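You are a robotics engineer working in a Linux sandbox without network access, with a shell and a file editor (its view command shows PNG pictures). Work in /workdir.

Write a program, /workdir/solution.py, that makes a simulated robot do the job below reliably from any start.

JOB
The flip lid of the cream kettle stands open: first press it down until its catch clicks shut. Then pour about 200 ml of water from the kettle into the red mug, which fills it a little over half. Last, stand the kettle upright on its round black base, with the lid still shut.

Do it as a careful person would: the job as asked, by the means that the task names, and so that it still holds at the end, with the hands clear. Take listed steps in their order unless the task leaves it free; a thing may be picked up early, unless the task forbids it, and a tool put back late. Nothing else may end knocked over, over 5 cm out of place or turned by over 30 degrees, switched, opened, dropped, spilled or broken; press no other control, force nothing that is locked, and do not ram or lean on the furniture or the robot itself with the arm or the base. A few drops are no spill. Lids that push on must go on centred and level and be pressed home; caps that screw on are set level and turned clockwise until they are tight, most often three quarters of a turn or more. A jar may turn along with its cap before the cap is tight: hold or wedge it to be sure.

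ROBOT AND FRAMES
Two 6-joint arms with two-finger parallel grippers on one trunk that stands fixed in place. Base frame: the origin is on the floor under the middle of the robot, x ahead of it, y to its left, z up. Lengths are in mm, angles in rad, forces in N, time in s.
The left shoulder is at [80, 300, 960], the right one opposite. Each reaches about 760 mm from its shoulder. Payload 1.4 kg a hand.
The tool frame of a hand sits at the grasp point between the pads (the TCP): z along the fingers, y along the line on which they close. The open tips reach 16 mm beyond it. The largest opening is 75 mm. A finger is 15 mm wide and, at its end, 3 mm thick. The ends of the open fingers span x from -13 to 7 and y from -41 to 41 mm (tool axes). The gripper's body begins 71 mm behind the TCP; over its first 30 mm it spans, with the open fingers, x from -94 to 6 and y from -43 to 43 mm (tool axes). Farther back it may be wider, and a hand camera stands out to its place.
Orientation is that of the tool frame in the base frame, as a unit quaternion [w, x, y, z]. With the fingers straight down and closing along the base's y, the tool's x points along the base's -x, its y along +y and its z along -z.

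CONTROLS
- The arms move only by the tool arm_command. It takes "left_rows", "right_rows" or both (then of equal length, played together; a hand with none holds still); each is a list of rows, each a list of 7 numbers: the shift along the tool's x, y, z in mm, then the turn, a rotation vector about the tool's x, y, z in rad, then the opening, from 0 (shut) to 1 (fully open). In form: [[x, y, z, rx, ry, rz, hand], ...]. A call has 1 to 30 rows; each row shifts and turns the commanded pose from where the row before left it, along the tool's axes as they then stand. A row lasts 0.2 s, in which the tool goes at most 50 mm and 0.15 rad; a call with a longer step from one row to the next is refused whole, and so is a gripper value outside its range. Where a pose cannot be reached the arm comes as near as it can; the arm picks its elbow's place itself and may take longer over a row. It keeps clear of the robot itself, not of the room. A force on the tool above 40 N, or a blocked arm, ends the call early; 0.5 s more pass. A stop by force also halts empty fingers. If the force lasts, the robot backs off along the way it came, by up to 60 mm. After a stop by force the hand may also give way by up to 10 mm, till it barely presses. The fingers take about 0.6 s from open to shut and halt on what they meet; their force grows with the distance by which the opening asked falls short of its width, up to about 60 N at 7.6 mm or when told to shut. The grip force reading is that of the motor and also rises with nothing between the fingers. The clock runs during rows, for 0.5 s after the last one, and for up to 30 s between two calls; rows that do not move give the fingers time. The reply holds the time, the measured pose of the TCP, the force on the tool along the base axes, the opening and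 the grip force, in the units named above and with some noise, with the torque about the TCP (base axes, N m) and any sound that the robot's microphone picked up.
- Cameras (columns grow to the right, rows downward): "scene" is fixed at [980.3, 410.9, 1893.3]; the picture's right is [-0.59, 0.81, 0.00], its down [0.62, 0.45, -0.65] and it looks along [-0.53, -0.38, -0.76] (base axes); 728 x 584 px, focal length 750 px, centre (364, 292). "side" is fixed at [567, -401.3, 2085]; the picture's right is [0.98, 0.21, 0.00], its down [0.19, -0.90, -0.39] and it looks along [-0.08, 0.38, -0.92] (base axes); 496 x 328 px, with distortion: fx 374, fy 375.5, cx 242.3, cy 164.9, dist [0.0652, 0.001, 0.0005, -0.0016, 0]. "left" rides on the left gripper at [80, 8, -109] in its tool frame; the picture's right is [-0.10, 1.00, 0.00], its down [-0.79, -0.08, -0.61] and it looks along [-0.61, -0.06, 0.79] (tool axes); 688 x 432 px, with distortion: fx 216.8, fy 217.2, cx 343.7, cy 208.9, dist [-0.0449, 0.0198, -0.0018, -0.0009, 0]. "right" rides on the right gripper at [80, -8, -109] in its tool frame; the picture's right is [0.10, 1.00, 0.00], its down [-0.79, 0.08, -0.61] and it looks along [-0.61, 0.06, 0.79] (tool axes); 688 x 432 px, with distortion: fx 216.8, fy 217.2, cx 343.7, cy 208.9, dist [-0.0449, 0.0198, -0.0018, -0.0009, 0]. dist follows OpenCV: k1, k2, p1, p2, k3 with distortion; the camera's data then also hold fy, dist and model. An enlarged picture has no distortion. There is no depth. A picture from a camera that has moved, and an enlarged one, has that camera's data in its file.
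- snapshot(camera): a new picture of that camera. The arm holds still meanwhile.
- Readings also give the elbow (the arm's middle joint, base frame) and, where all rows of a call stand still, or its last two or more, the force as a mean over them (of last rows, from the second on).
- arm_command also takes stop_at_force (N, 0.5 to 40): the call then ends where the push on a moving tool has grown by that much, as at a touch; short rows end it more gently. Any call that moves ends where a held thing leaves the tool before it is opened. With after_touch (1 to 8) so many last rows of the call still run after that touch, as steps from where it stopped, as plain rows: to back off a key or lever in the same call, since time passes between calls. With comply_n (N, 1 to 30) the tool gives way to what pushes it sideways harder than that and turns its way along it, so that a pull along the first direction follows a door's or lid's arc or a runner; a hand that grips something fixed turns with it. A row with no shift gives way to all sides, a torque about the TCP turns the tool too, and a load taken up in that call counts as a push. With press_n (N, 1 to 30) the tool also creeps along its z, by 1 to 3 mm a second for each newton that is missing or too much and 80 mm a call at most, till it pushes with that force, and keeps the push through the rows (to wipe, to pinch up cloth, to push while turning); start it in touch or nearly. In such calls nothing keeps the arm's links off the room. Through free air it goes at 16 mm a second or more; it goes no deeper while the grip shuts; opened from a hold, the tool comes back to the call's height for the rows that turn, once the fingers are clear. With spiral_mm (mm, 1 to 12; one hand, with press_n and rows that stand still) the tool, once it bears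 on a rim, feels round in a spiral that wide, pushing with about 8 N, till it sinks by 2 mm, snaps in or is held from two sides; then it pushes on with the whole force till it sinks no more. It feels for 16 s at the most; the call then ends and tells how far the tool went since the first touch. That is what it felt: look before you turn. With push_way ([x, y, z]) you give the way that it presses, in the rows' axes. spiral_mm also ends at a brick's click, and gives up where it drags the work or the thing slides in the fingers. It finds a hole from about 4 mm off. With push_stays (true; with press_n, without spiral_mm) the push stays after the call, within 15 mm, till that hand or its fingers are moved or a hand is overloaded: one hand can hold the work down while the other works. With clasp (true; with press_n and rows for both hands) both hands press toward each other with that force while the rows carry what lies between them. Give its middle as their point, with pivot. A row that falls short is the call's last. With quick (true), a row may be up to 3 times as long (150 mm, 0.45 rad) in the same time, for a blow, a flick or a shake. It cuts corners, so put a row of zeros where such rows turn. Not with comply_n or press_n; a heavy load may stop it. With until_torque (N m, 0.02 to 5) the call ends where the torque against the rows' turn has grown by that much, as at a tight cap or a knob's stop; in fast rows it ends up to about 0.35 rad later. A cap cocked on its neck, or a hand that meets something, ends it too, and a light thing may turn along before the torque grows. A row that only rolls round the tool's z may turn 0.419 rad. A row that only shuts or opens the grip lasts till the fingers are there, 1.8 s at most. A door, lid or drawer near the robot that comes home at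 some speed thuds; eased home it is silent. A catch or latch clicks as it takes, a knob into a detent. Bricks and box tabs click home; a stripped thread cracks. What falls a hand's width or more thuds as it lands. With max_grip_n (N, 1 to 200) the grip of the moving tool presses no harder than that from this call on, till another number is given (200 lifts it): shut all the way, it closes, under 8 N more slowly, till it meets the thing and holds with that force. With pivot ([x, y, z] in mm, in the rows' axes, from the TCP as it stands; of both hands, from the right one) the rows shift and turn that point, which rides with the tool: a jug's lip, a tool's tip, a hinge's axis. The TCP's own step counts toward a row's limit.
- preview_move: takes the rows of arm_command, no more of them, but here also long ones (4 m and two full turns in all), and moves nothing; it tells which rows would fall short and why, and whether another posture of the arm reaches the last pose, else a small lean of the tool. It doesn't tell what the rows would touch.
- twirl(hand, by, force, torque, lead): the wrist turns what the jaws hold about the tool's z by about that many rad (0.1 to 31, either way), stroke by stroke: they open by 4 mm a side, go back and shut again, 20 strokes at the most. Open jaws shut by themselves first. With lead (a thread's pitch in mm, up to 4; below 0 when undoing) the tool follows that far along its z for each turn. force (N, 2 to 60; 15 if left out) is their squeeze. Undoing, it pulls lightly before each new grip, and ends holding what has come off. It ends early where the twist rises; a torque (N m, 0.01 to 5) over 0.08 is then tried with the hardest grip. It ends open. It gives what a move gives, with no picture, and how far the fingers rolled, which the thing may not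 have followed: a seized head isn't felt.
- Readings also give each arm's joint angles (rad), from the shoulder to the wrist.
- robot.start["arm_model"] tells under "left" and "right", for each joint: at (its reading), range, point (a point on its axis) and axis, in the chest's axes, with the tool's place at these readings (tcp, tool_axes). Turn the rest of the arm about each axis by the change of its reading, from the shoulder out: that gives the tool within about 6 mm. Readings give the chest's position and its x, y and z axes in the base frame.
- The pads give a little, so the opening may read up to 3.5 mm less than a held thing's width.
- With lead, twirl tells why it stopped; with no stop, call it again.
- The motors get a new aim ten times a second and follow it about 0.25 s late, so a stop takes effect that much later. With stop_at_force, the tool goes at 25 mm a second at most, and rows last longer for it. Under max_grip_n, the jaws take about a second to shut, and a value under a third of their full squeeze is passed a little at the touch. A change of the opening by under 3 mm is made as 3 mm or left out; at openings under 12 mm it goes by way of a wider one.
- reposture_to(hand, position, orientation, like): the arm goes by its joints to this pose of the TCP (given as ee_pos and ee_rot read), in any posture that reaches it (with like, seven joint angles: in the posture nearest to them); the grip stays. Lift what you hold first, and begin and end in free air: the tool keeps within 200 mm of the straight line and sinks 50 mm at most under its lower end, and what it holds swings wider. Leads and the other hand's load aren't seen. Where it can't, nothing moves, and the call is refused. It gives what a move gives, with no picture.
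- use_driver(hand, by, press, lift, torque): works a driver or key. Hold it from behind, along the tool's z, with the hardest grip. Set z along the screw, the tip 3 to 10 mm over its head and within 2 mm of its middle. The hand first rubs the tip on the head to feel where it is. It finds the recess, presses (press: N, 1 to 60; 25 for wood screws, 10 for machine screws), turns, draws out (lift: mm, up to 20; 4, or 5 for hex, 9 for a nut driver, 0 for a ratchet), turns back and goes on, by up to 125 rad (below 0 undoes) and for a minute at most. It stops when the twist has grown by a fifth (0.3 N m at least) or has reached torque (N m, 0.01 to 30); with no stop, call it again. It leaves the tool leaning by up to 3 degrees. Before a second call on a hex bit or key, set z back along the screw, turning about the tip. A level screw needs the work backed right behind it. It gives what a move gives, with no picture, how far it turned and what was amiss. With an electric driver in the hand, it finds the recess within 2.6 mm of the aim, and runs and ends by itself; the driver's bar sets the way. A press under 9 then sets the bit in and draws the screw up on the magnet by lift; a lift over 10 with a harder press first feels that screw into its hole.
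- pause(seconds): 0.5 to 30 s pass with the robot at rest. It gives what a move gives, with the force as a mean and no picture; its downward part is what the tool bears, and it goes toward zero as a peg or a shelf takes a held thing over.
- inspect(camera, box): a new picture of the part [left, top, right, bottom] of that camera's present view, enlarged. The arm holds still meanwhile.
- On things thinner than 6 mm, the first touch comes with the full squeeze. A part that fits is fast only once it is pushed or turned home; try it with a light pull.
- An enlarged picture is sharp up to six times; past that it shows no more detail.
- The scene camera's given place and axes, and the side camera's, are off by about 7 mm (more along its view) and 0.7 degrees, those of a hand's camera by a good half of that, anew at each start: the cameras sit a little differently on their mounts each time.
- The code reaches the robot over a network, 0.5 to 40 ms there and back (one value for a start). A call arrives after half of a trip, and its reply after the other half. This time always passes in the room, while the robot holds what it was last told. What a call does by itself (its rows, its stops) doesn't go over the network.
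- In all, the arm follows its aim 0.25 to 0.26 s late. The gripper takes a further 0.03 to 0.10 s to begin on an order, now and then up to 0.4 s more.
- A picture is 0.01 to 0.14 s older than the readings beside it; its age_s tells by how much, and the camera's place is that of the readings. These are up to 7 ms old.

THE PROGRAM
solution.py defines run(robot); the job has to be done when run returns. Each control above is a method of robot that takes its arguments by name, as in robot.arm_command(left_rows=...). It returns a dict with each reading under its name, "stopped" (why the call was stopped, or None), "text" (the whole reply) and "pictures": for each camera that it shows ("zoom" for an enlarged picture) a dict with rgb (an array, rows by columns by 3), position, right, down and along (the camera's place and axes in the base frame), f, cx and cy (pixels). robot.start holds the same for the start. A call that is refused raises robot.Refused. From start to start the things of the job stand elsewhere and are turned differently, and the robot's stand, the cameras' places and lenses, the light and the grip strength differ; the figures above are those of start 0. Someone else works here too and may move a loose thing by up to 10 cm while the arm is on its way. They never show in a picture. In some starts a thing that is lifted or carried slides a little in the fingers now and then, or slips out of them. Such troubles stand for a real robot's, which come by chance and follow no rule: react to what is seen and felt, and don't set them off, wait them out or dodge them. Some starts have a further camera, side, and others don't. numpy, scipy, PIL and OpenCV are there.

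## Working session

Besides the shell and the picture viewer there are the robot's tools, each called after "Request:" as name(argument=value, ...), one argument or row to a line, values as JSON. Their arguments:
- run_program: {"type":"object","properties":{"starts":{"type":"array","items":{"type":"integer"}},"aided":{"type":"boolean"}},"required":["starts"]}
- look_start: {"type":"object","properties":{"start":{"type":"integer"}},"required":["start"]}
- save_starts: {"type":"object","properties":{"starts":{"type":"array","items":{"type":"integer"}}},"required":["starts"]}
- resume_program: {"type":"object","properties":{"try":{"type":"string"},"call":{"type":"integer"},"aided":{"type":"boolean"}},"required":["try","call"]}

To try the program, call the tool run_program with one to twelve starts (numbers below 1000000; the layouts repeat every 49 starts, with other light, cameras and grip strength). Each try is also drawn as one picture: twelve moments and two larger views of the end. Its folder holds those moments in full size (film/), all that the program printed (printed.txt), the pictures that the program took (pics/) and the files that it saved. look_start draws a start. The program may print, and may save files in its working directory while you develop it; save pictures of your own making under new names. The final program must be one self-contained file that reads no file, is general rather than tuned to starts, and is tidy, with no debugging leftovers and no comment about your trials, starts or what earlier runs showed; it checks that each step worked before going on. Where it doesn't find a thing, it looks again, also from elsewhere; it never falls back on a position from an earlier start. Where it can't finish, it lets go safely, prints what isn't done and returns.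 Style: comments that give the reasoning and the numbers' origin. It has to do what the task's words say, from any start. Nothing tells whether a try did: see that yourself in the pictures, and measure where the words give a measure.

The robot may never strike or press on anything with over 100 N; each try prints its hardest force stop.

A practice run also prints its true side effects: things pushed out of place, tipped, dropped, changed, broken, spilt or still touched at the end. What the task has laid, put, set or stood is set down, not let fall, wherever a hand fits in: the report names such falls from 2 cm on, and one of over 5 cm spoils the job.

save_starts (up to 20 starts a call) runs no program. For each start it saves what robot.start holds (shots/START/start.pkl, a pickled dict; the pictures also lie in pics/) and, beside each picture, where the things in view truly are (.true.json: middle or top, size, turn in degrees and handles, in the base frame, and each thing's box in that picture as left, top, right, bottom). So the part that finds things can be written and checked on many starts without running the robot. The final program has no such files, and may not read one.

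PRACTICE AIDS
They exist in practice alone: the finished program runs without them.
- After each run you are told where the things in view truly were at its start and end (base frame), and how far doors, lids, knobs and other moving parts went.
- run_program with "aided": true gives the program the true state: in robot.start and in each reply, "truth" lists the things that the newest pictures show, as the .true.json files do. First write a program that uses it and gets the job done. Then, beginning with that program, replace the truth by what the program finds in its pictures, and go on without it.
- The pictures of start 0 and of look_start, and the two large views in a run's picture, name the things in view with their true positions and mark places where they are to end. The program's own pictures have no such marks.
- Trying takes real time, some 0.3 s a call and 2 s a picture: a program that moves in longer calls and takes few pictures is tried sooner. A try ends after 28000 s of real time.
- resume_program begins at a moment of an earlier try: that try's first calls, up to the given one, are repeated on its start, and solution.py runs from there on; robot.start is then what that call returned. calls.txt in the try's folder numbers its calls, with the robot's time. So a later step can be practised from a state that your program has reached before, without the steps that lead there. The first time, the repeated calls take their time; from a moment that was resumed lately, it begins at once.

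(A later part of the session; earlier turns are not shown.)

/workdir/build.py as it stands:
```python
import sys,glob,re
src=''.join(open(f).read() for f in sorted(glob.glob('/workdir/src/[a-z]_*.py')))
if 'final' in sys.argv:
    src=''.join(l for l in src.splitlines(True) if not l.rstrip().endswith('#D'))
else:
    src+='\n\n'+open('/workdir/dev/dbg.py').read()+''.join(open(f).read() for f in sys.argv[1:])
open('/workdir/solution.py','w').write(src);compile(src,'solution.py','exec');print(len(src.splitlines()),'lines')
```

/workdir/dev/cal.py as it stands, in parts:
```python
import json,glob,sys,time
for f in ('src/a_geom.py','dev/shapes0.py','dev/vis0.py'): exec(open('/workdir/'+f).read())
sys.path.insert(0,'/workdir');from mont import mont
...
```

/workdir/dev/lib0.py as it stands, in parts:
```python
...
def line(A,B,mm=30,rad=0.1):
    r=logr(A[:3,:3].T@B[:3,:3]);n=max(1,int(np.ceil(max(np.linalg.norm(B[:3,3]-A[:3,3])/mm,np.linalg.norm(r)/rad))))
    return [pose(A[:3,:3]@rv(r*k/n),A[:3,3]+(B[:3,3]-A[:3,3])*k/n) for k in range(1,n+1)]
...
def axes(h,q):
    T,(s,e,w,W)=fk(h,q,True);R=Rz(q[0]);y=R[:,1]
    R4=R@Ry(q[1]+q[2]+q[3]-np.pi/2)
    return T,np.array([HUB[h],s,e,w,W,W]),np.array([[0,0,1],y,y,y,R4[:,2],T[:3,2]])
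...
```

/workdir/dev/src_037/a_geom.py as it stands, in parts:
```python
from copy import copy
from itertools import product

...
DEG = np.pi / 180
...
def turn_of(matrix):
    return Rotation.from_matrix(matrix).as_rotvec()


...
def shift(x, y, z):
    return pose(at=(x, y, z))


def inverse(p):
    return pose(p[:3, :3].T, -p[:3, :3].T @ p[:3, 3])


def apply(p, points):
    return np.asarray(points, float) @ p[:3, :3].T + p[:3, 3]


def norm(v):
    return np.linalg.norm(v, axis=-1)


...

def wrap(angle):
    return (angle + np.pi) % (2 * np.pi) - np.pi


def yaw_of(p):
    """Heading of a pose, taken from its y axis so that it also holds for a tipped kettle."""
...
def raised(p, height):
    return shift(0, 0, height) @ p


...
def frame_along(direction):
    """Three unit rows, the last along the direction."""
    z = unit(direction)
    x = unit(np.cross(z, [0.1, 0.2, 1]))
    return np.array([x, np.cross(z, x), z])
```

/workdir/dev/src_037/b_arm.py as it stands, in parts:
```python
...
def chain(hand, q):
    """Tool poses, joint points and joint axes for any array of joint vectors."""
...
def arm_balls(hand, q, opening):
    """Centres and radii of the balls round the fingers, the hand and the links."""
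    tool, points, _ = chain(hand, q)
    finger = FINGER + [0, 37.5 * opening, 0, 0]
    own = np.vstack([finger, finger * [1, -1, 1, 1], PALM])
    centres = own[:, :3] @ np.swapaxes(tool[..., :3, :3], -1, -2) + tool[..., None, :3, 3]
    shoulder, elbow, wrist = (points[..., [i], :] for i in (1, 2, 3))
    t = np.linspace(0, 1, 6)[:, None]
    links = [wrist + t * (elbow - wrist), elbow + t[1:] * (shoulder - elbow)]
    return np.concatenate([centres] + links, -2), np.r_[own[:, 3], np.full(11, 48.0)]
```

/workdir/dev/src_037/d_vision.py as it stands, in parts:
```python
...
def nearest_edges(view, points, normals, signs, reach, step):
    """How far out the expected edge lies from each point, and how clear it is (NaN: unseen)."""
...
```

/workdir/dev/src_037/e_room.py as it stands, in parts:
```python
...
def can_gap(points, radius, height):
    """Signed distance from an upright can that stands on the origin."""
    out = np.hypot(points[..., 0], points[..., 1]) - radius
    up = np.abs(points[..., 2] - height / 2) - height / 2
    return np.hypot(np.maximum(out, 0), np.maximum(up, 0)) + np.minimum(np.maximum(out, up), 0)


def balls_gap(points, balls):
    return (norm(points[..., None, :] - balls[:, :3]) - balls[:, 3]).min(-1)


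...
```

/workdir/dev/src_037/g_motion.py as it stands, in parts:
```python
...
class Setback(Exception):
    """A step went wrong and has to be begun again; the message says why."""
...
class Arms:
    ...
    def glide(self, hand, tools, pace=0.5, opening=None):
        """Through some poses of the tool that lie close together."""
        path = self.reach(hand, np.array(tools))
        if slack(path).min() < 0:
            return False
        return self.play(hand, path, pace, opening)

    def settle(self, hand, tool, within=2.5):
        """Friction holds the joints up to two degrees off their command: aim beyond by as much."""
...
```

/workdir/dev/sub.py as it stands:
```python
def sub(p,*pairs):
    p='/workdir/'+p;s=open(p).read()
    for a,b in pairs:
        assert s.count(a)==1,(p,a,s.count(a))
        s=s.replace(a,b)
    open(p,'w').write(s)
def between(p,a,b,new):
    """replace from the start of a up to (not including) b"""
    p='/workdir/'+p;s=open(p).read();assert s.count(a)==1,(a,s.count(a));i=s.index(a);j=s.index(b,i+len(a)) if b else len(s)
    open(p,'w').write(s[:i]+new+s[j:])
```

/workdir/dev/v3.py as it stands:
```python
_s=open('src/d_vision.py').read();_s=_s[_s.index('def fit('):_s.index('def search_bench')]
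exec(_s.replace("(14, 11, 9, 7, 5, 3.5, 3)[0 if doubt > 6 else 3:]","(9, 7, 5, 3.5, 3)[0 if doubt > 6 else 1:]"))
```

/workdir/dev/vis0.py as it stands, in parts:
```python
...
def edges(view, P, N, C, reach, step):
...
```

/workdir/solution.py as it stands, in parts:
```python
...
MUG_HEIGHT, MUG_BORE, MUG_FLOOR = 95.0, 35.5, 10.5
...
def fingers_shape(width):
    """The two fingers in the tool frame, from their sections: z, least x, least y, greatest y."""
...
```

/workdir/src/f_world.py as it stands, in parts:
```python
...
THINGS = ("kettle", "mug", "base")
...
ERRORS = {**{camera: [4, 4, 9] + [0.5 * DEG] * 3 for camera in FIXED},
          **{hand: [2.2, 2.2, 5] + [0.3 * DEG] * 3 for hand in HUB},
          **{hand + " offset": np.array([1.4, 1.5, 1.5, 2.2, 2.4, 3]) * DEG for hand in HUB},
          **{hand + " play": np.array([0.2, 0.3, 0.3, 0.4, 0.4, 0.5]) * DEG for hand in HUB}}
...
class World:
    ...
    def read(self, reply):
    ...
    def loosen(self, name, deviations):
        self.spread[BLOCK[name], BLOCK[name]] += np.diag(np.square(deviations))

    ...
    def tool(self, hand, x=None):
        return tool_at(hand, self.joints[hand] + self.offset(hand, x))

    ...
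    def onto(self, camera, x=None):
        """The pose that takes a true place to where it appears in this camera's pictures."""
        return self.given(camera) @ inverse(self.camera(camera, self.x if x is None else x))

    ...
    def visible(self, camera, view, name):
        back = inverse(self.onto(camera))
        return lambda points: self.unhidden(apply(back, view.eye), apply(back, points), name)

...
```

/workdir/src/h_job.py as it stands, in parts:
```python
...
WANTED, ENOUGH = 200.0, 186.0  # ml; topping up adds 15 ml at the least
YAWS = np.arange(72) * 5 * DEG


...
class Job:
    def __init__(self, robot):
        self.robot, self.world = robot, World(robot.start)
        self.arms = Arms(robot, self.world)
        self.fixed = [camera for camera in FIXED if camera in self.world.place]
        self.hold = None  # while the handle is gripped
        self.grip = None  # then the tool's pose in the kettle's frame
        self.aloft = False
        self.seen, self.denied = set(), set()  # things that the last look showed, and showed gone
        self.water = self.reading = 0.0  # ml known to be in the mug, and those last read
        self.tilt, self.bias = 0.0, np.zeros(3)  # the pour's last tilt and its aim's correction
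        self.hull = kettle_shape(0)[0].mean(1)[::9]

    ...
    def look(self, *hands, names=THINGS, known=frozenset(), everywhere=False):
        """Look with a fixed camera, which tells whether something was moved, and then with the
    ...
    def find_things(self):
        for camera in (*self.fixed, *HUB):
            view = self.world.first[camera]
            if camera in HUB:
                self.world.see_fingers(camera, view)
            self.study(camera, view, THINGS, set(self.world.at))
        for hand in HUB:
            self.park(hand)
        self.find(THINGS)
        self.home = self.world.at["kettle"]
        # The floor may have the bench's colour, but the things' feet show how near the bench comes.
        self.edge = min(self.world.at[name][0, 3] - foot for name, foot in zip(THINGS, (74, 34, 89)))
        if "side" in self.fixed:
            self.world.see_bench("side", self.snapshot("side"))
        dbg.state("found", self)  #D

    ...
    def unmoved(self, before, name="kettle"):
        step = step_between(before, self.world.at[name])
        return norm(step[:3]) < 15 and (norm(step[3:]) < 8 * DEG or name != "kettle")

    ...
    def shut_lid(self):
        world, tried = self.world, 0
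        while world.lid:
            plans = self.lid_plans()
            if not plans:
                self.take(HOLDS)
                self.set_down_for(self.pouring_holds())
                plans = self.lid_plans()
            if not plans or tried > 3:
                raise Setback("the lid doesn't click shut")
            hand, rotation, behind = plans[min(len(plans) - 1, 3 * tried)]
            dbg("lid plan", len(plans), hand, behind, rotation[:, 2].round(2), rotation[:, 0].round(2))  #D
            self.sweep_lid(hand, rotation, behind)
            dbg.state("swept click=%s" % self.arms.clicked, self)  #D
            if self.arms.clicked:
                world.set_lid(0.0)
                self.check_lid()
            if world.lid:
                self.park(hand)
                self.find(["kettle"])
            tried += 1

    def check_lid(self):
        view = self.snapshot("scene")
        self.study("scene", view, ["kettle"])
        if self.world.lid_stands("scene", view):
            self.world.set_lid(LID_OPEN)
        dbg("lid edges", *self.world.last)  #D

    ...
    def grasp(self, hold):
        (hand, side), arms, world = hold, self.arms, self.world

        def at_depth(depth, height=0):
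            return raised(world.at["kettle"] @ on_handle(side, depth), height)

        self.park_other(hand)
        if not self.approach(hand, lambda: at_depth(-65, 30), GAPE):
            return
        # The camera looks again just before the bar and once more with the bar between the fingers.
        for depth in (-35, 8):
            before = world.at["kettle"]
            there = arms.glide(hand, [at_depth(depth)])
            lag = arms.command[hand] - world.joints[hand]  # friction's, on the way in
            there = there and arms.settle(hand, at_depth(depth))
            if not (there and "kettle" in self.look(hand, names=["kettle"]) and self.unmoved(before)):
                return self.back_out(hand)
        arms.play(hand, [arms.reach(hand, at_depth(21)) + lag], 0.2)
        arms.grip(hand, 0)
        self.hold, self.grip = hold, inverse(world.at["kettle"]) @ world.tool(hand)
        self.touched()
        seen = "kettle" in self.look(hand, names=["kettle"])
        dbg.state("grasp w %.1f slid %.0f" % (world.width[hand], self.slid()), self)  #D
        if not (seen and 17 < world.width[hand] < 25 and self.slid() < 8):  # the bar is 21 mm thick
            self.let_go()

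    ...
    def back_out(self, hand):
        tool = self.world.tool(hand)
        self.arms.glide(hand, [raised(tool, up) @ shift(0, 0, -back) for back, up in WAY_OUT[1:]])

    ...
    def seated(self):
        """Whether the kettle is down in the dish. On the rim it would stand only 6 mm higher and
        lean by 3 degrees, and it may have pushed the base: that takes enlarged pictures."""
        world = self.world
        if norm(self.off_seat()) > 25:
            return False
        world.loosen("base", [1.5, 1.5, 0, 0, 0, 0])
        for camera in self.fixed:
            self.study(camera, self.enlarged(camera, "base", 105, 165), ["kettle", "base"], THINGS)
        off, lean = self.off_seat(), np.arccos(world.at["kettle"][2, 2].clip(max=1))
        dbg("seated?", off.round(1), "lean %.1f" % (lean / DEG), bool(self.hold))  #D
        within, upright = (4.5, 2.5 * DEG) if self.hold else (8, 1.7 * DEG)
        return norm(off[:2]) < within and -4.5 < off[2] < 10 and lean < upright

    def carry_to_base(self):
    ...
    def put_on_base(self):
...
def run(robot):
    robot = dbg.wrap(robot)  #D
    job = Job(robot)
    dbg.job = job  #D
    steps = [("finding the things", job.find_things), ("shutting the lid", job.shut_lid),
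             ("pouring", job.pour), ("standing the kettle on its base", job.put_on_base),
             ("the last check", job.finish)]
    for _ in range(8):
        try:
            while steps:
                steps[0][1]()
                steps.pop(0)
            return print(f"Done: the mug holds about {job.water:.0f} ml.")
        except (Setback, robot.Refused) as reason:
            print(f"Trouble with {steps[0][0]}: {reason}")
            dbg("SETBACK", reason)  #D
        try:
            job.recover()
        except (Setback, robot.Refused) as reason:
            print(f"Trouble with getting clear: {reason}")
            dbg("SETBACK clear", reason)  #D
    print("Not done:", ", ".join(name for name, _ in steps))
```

View /workdir/v/a.png

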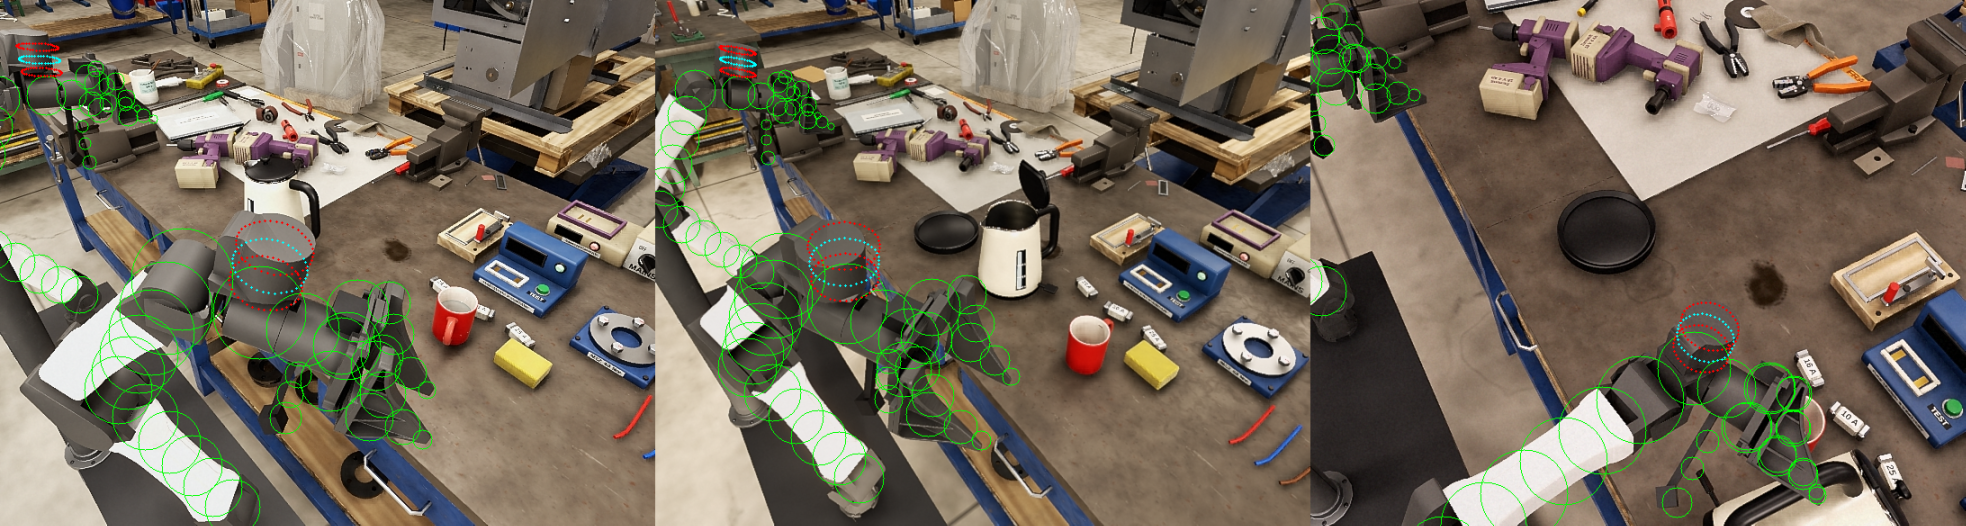

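```bash
cd /workdir && cat > t.py <<'E'
exec(open('/workdir/dev/sub.py').read())
sub('src/b_arm.py',
("""    tool, points, _ = chain(hand, q)
    finger""","""    tool, points, axes = chain(hand, q)
    finger"""),
("""    shoulder, elbow, wrist = (points[..., [i], :] for i in (1, 2, 3))
    t = np.linspace(0, 1, 6)[:, None]
    links = [wrist + t * (elbow - wrist), elbow + t[1:] * (shoulder - elbow)]
    return np.concatenate([centres] + links, -2), np.r_[own[:, 3], np.full(11, 48.0)]
""","""    shoulder, elbow, wrist, cross = (points[..., [i], :] for i in (1, 2, 3, 4))
    motor = cross + 50 * axes[..., [4], :]  # that of the wrist's yaw stands out by 85 mm
    t = np.linspace(0, 1, 6)[:, None]
    links = [motor, wrist + t * (elbow - wrist), elbow + t[1:] * (shoulder - elbow)]
    return np.concatenate([centres] + links, -2), np.r_[own[:, 3], np.full(12, 48.0)]
"""))
sub('src/h_job.py',
("""        within, upright = (4.5, 2.5 * DEG) if self.hold else (8, 1.7 * DEG)
        return norm(off[:2]) < within and -4.5 < off[2] < 10 and lean < upright
""","""        if self.hold:  # a hand may hold it a little high, which is harmless right over the dish
            spare = 4.5 - norm(off[:2])
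            return spare > 0 and -4.5 - spare < off[2] < 10 and lean < 2.5 * DEG
        return norm(off[:2]) < 8 and -4.5 < off[2] < 10 and lean < 1.7 * DEG
"""))
E
python t.py; cat dev/sim.py | head -70; time OMP_NUM_THREADS=1 python dev/sim.py '[0]' | tail -20
```

```text
exec(open('/workdir/dev/head.py').read())
from multiprocessing import Pool
OFF,MAP=pickle.load(open('/workdir/dev/map.pkl','rb'))
class Q:
    L=[]
    def __call__(s,*a): s.L.append(' '.join(map(str,a)))
    def state(s,tag,job,goal=None): s.L.append(tag+' '+kdesc(job.world.at['kettle'])[:32])
    def __getattr__(s,n): return lambda *a,**k:None
dbg=Q()
class Refused(Exception): pass
def layout(s,v):
    T=start_truth(s);rng=np.random.default_rng(1000*v+s);dx,dy=OFF[s]
    if v==0: return T
    for _ in range(999):
        U={}
        for n,P in T.items():
            if v%2: U[n]=standing(*(P[:2,3]+rng.normal(0,20,2)),rng.uniform(-np.pi,np.pi))
            else: U[n]=P
        if v%2==0:
            n=rng.choice(['kettle','kettle','mug','base']);a=rng.uniform(0,7);U[n]=standing(*(T[n][:2,3]+rng.uniform(50,100)*np.array([np.cos(a),np.sin(a)])),yaw_of(T[n])+rng.normal(0,.2))
        k,m,b=(U[n][:2,3] for n in THINGS)
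        H=kettle_shape(0)[0].mean(1)
        if mug_gap(apply(inverse(U['mug'])@U['kettle'],H)).min()<15 or norm(k-m)<(185 if v%2 else 150) or norm(k-b)<(220 if v%2 else 190): continue
        if can_gap(apply(inverse(U['base'])@U['kettle'],H),90,25).min()<10: continue
        if min(k[0]-80,m[0]-40,b[0]-90)<350+dx or m[0]>640+dx or max(k[0],b[0])>730+dx: continue
        return U
class SimJob(Job):
    def __init__(j,s,v,side):
        r=type('R',(),{})();r.start=start(s);r.Refused=Refused
        if not side: del r.start['pictures']['side']
        Job.__init__(j,r);w=j.world;a=j.arms;w.x[:]=0;j.n=dict(grasp=0,spin=0,carry=0,look=0);j.hit=j.hitat=99;j.rng=np.random.default_rng(v)
        dx,dy=OFF[s];j.true=cv2.warpAffine(MAP,np.float32([[1,0,dx/10],[0,1,dy/10]]),MAP.shape[::-1],borderMode=cv2.BORDER_REPLICATE)
        for n,T in layout(s,v).items(): w.at[n]=T
        def play(hand,path,paces=1.0,opening=None):
            if opening is not None: a.opening[hand]=opening
            fine,rows=timed(hand,[a.command[hand],*path],paces)
            if np.isnan(fine).any(): raise RuntimeError('nan')
            if not j.hold:
                g=a.gaps(hand,fine,a.opening[hand],('mug','base'))[2].min()
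                if g<j.hit: j.hit=g;j.hitat=len(dbg.L)
            a.command[hand]=w.joints[hand]=fine[-1];w.width[hand]=max(75*a.opening[hand],21)
            if j.sweeping and len(path)==1 and paces==0.3: a.clicked=True
            return True
        a.play=play;a.pause=lambda s:None;j.sweeping=False;j.ml=0;j.cache={}
        def stand(name,at,doubt=0): w.at[name]=standing(*at[:2,3],yaw_of(at),at[2,3] if at[2,3]>BENCH+10 else BENCH)
        w.stand=stand;w.see_fingers=lambda *a:None;w.see_bench=j.see_bench
    def see_bench(j,c,view):
        w=j.world
        if c in HUB: return
        key=(c,tuple(np.r_[w.at['kettle'][:2,3]/30,yaw_of(w.at['kettle'])].round()))
        if j.cache.get(key,0)>1: return
        j.cache[key]=j.cache.get(key,0)+1
        view=w.first[c];index=np.flatnonzero(~np.isnan(view.sample(CELLS)[...,0])&(abs(CELLS[...,1])<420));cells=CELLS.reshape(-1,3)[index]
        apart=np.min([w.gap(n,cells) for n in w.at],0);shown=w.unhidden(view.eye,cells,None,15)&(apart>15)
        w.bare.flat[index]+=shown*j.true.flat[index];w.bare[w.gap('kettle',CELLS)<15]=9
    def snapshot(j,c): j.n['look']+=1
    def enlarged(j,*a): pass
    def study(j,camera,view,names,known=(),everywhere=False): return set(names)
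    def check_lid(j): pass
    def sweep_lid(j,*a): j.sweeping=True;Job.sweep_lid(j,*a);j.sweeping=False
    def grasp(j,h): j.n['grasp']+=1;return Job.grasp(j,h)
    def spin(j,hand,heading,angle): j.n['spin']+=1;return Job.spin(j,hand,heading,angle-np.sign(angle)*j.rng.uniform(1,5)*DEG)
    def carry_plan(j,goal,land): j.goal=goal;return Job.carry_plan(j,goal,land)
    def carry(j,*a): j.n['carry']+=1;return Job.carry(j,*a)
    def hop(j,seat): j.goal=seat;Job.hop(j,seat)
    def tip(j,yaw,tilt,pace): Job.tip(j,yaw,tilt,pace);j.goal=pouring(j.world.at['mug'],yaw,tilt);j.ml=max(j.ml,min((tilt/DEG-74)*20,203))
    def dose(j,yaw,camera):
        for t in (70,76,82,88): j.tip(yaw,t*DEG,.2)
    def gauge(j,c): j.water=j.ml;return j.ml
    def follow(j,doubt,names=THINGS):
39 failed 0 {'grasp': np.float64(1.59), 'spin': np.float64(1.18), 'carry': np.float64(2.59), 'look': np.float64(33.87)} t 4
real	1m11.210s
user	2m7.466s
sys	0m10.496s
```

```bash
cd /workdir && python build.py final && awk 'length>100{print FILENAME": "FNR": "length": "$0}' solution.py; grep -n "dbg\|\.last\b\|#D" solution.py; python -m pyflakes solution.py 2>&1 | head; python - <<'E'
import re,ast
s=open('/workdir/solution.py').read()
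t=ast.parse(s)
names=[n.name for n in ast.walk(t) if isinstance(n,(ast.FunctionDef,ast.ClassDef))]+[x.id for n in t.body if isinstance(n,ast.Assign) for tt in n.targets for x in ast.walk(tt) if isinstance(x,ast.Name)]
for n in names:
    if len(re.findall(r'\b'+n+r'\b',s))<2: print('unused',n)
E
```

```text
1725 lines
solution.py: 387: 102:             points = eye + (rays * hit.clip(ends[..., 2].min(1), ends[..., 2].max(1))[:, None]) @ axes
solution.py: 417: 101:     offset = offsets[best[1]] + step * np.clip((a - c) / 2 / np.minimum(a - 2 * b + c, -1e-6), -1, 1)
solution.py: 466: 104:         offset, clear = nearest_edges(view, points, normals, signs, reach, max(reach / 10, 0.8 * grain))
solution.py: 565: 104:     return np.minimum(can_gap(points, 40, MUG_HEIGHT), balls_gap(points, np.array([[50, 0, 57, 29.0]])))
solution.py: 591: 101:         self.spread = np.diag(np.r_[np.ravel(list(ERRORS.values())), np.zeros(6 * len(THINGS))] ** 2)
solution.py: 624: 102:         apart = norm((at - self.at["base"])[:2, 3]) if name == "kettle" and "base" in self.at else 999
solution.py: 738: 101:             view, fingers_shape(self.width[hand]), lambda x: self.onto(hand, x) @ self.tool(hand, x),
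solution.py: 809: 102:         high = (apply(inverse(at), points)[:, 2] > 225) & self.visible(camera, view, "kettle")(points)
solution.py: 885: 102:         rows = [[*map(float, np.r_[s[:3, 3], turn_of(s[:3, :3])]), self.opening[hand]] for s in steps]
solution.py: 1075: 101:         self.edge = min(self.world.at[name][0, 3] - foot for name, foot in zip(THINGS, (74, 34, 89)))
solution.py: 1204: 101:     # ------------------------------------------------------------ turning the kettle where it stands
solution.py: 1248: 101:         if arms.glide(hand, [raised(tool, 10) @ shift(0, 0, -15), tool]) and arms.settle(hand, tool):
solution.py: 1320: 102:             if not (there and "kettle" in self.look(hand, names=["kettle"]) and self.unmoved(before)):
solution.py: 1499: 101:         """A camera that will see the water past the kettle: a fixed one, or else the free hand's."""
solution.py: 1535: 103:         # The fit is made on a copy: dozens of like pictures would make the filter sure of their error.
python3.13: No module named pyflakes
unused wrap
unused run
```

```bash
cd /workdir && grep -h "swept click" runs/0[34]*/dbg.txt | awk '{print $4}' | sort | uniq -c; grep -l "click=False" runs/0[34]*/dbg.txt; grep -h "lid edges" runs/0[34]*/dbg.txt | awk '{print $5, $6, ($5>0? $6/$5:0)}' | sort -k3 -n | tail -5;  grep -h "lid edges" runs/0[34]*/dbg.txt | awk '{print $5}' | sort -n | head -8 | paste -s; grep -c "" dev/truthlib.py; grep -n "wrap" dev/*.py | grep -v "dbg.wrap\|def wrap(s" | cut -c1-80 | head
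```

```text
      7 click=False
     64 click=True
runs/039_start70/dbg.txt
runs/039_start71/dbg.txt
runs/039_start72/dbg.txt
runs/039_start73/dbg.txt
runs/039_start74/dbg.txt
runs/039_start75/dbg.txt
44 8 0.181818
53 10 0.188679
42 8 0.190476
52 12 0.230769
39 11 0.282051
19	29	29	29	29	29	30	30
35
```

```bash
cd /workdir && cat > t.py <<'E'
exec(open('/workdir/dev/sub.py').read())
sub('src/a_geom.py',
("from copy import copy\n",'''"""Shut the kettle's lid, pour 200 ml into the red mug, and stand the kettle on its base.

The kettle, the mug and the base are found by laying their outlines on the pictures' edges. One
filter holds their poses together with the errors of the cameras and of the arms' soft joints, so
each look also tells where the hands truly are. The lid is swept shut till it clicks; the kettle is
turned by its knob till a hand can take the handle; it is tipped in small steps while a camera
reads the level in the mug; and it is set into the base's dish, by the other hand if need be.
Lengths are in mm, angles in rad.
"""
from copy import copy
'''),
('''def wrap(angle):
    return (angle + np.pi) % (2 * np.pi) - np.pi


''',''),
('''    return np.array([x, np.cross(z, x), z])
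''','''    return np.array([x, np.cross(z, x), z])

'''))
s=open('src/b_arm.py').read().rstrip('\n')+'\n';open('src/b_arm.py','w').write(s)
s=open('src/g_motion.py').read();
s=open('src/e_room.py').read();open('src/e_room.py','w').write('\n\n'+s.lstrip('\n'))
sub('src/d_vision.py',
("""            points = eye + (rays * hit.clip(ends[..., 2].min(1), ends[..., 2].max(1))[:, None]) @ axes
""","""            hit = hit.clip(ends[..., 2].min(1), ends[..., 2].max(1))
            points = eye + (rays * hit[:, None]) @ axes
"""),
("""    offset = offsets[best[1]] + step * np.clip((a - c) / 2 / np.minimum(a - 2 * b + c, -1e-6), -1, 1)
    return offset, np.tanh(b / 0.15) * (merit[best] > 0.1) + 0 * line.sum(1)
""","""    peak = np.clip((a - c) / 2 / np.minimum(a - 2 * b + c, -1e-6), -1, 1)  # of a parabola
    clear = np.where(np.isnan(line).any(1), np.nan, np.tanh(b / 0.15) * (merit[best] > 0.1))
    return offsets[best[1]] + step * peak, clear
"""),
("""        offset, clear = nearest_edges(view, points, normals, signs, reach, max(reach / 10, 0.8 * grain))
""","""        stride = max(reach / 10, 0.8 * grain)
        offset, clear = nearest_edges(view, points, normals, signs, reach, stride)
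"""))
sub('src/e_room.py',
("""    return np.minimum(can_gap(points, 40, MUG_HEIGHT), balls_gap(points, np.array([[50, 0, 57, 29.0]])))
""","""    handle = np.array([[50, 0, 57, 29.0]])
    return np.minimum(can_gap(points, 40, MUG_HEIGHT), balls_gap(points, handle))
"""))
sub('src/f_world.py',
("""        self.spread = np.diag(np.r_[np.ravel(list(ERRORS.values())), np.zeros(6 * len(THINGS))] ** 2)
""","""        self.spread = np.zeros((len(self.x),) * 2)
        for name, deviations in ERRORS.items():
            self.loosen(name, deviations)
"""),
("""        apart = norm((at - self.at["base"])[:2, 3]) if name == "kettle" and "base" in self.at else 999
""","""        apart = np.inf
        if name == "kettle" and "base" in self.at:
            apart = norm((at - self.at["base"])[:2, 3])
"""),
("""            view, fingers_shape(self.width[hand]), lambda x: self.onto(hand, x) @ self.tool(hand, x),
""","""            view, fingers_shape(self.width[hand]),
            lambda x: self.onto(hand, x) @ self.tool(hand, x),
"""),
("""        high = (apply(inverse(at), points)[:, 2] > 225) & self.visible(camera, view, "kettle")(points)
""","""        high = apply(inverse(at), points)[:, 2] > 225  # above the shut lid's knob
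        high &= self.visible(camera, view, "kettle")(points)
"""))
sub('src/g_motion.py',
("""        rows = [[*map(float, np.r_[s[:3, 3], turn_of(s[:3, :3])]), self.opening[hand]] for s in steps]
""","""        rows = [np.r_[s[:3, 3], turn_of(s[:3, :3]), self.opening[hand]].tolist() for s in steps]
"""))
sub('src/h_job.py',
("""        # The floor may have the bench's colour, but the things' feet show how near the bench comes.
        self.edge = min(self.world.at[name][0, 3] - foot for name, foot in zip(THINGS, (74, 34, 89)))
""","""        # The floor may have the bench's colour, but the things' feet show how near the bench comes.
        self.edge = min(self.world.at[name][0, 3] - radius for name, radius in FEET.items())
"""),
("""YAWS = np.arange(72) * 5 * DEG
""","""FEET = {"kettle": 74, "mug": 34, "base": 89}  # radii
YAWS = np.arange(72) * 5 * DEG
"""),
("""        self.hold = None  # while the handle is gripped
""","""        self.home = self.edge = None  # the kettle's first pose, and the bench's near edge
        self.hold = None  # while the handle is gripped
"""),
("turning the kettle where it stands\n","turning the kettle on the spot\n"),
("""        if arms.glide(hand, [raised(tool, 10) @ shift(0, 0, -15), tool]) and arms.settle(hand, tool):
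""","""        way_in = [raised(tool, 10) @ shift(0, 0, -15), tool]
        if arms.glide(hand, way_in) and arms.settle(hand, tool):
"""),
("""            there = there and arms.settle(hand, at_depth(depth))
            if not (there and "kettle" in self.look(hand, names=["kettle"]) and self.unmoved(before)):
                return self.back_out(hand)
""","""            there = there and arms.settle(hand, at_depth(depth))
            if not (there and self.look(hand, names=["kettle"]) and self.unmoved(before)):
                return self.back_out(hand)
"""),
('"""A camera that will see the water past the kettle: a fixed one, or else the free hand\'s."""','"""A camera that will see the water past the kettle: a fixed one, or the free hand\'s."""'),
("""        # The fit is made on a copy: dozens of like pictures would make the filter sure of their error.
""","""        # On a copy, since dozens of like pictures would make the filter sure of their one error.
"""),
("""        self.check_lid()
        if self.world.lid:
            raise Setback("the lid stands open again")
""","""        self.check_lid()
        if self.world.lid:
            self.shut_lid()
            self.put_on_base()
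"""),
("""    for _ in range(8):
        try:
""","""    troubles = Setback, robot.Refused, ValueError  # the last is for a pose that can't be solved
    for _ in range(8):
        try:
"""),
("""        except (Setback, robot.Refused) as reason:
            print(f"Trouble with {steps""","""        except troubles as reason:
            print(f"Trouble with {steps"""),
("""        except (Setback, robot.Refused) as reason:
            print(f"Trouble with getting""","""        except troubles as reason:
            print(f"Trouble with getting"""),
)
E
python t.py; grep -n "wrap" dev/truthlib.py dev/sim.py dev/dbg.py | cut -c1-150;  python build.py final && awk 'length>100{print FILENAME": "FNR": "length": "$0}' solution.py; python - <<'E'
import re
s=open('/workdir/solution.py').read()
for m in re.finditer(r'(\n*)# -{20,}[^\n]*',s): print(len(m.group(1)),m.group(0).strip()[-40:])
print(re.findall(r'[^\n]*\n\n\n\n[^\n]*',s))
E
```

```text
dev/dbg.py:20:    def wrap(s,r): s.LOG=[];s.f=open('dbg.txt','w');s.sf=open('states.pkl','wb');s.calls=s.npic=0;s.job=None;return _Wrap(r)
1746 lines
3 ---------------------- poses (4 x 4, mm)
3 ------------------------------- the arms
3 --------------------- the things' shapes
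3 ----------- finding a shape in a picture
3 ------------------- the water in the mug
3 ----------------------------- clearances
3 ---------------- what the robot believes
3 ------------------------ moving the arms
3 -------------------------------- the job
0 -------------------------------- looking
0 -------------------------------- the lid
0 --------- turning the kettle on the spot
0 ------------- taking hold and letting go
0 ------------------------------- carrying
0 -------------------------------- pouring
0 -------------------------- onto the base
[]
```

```bash
cd /workdir && python build.py
```

```text
1834 lines
```

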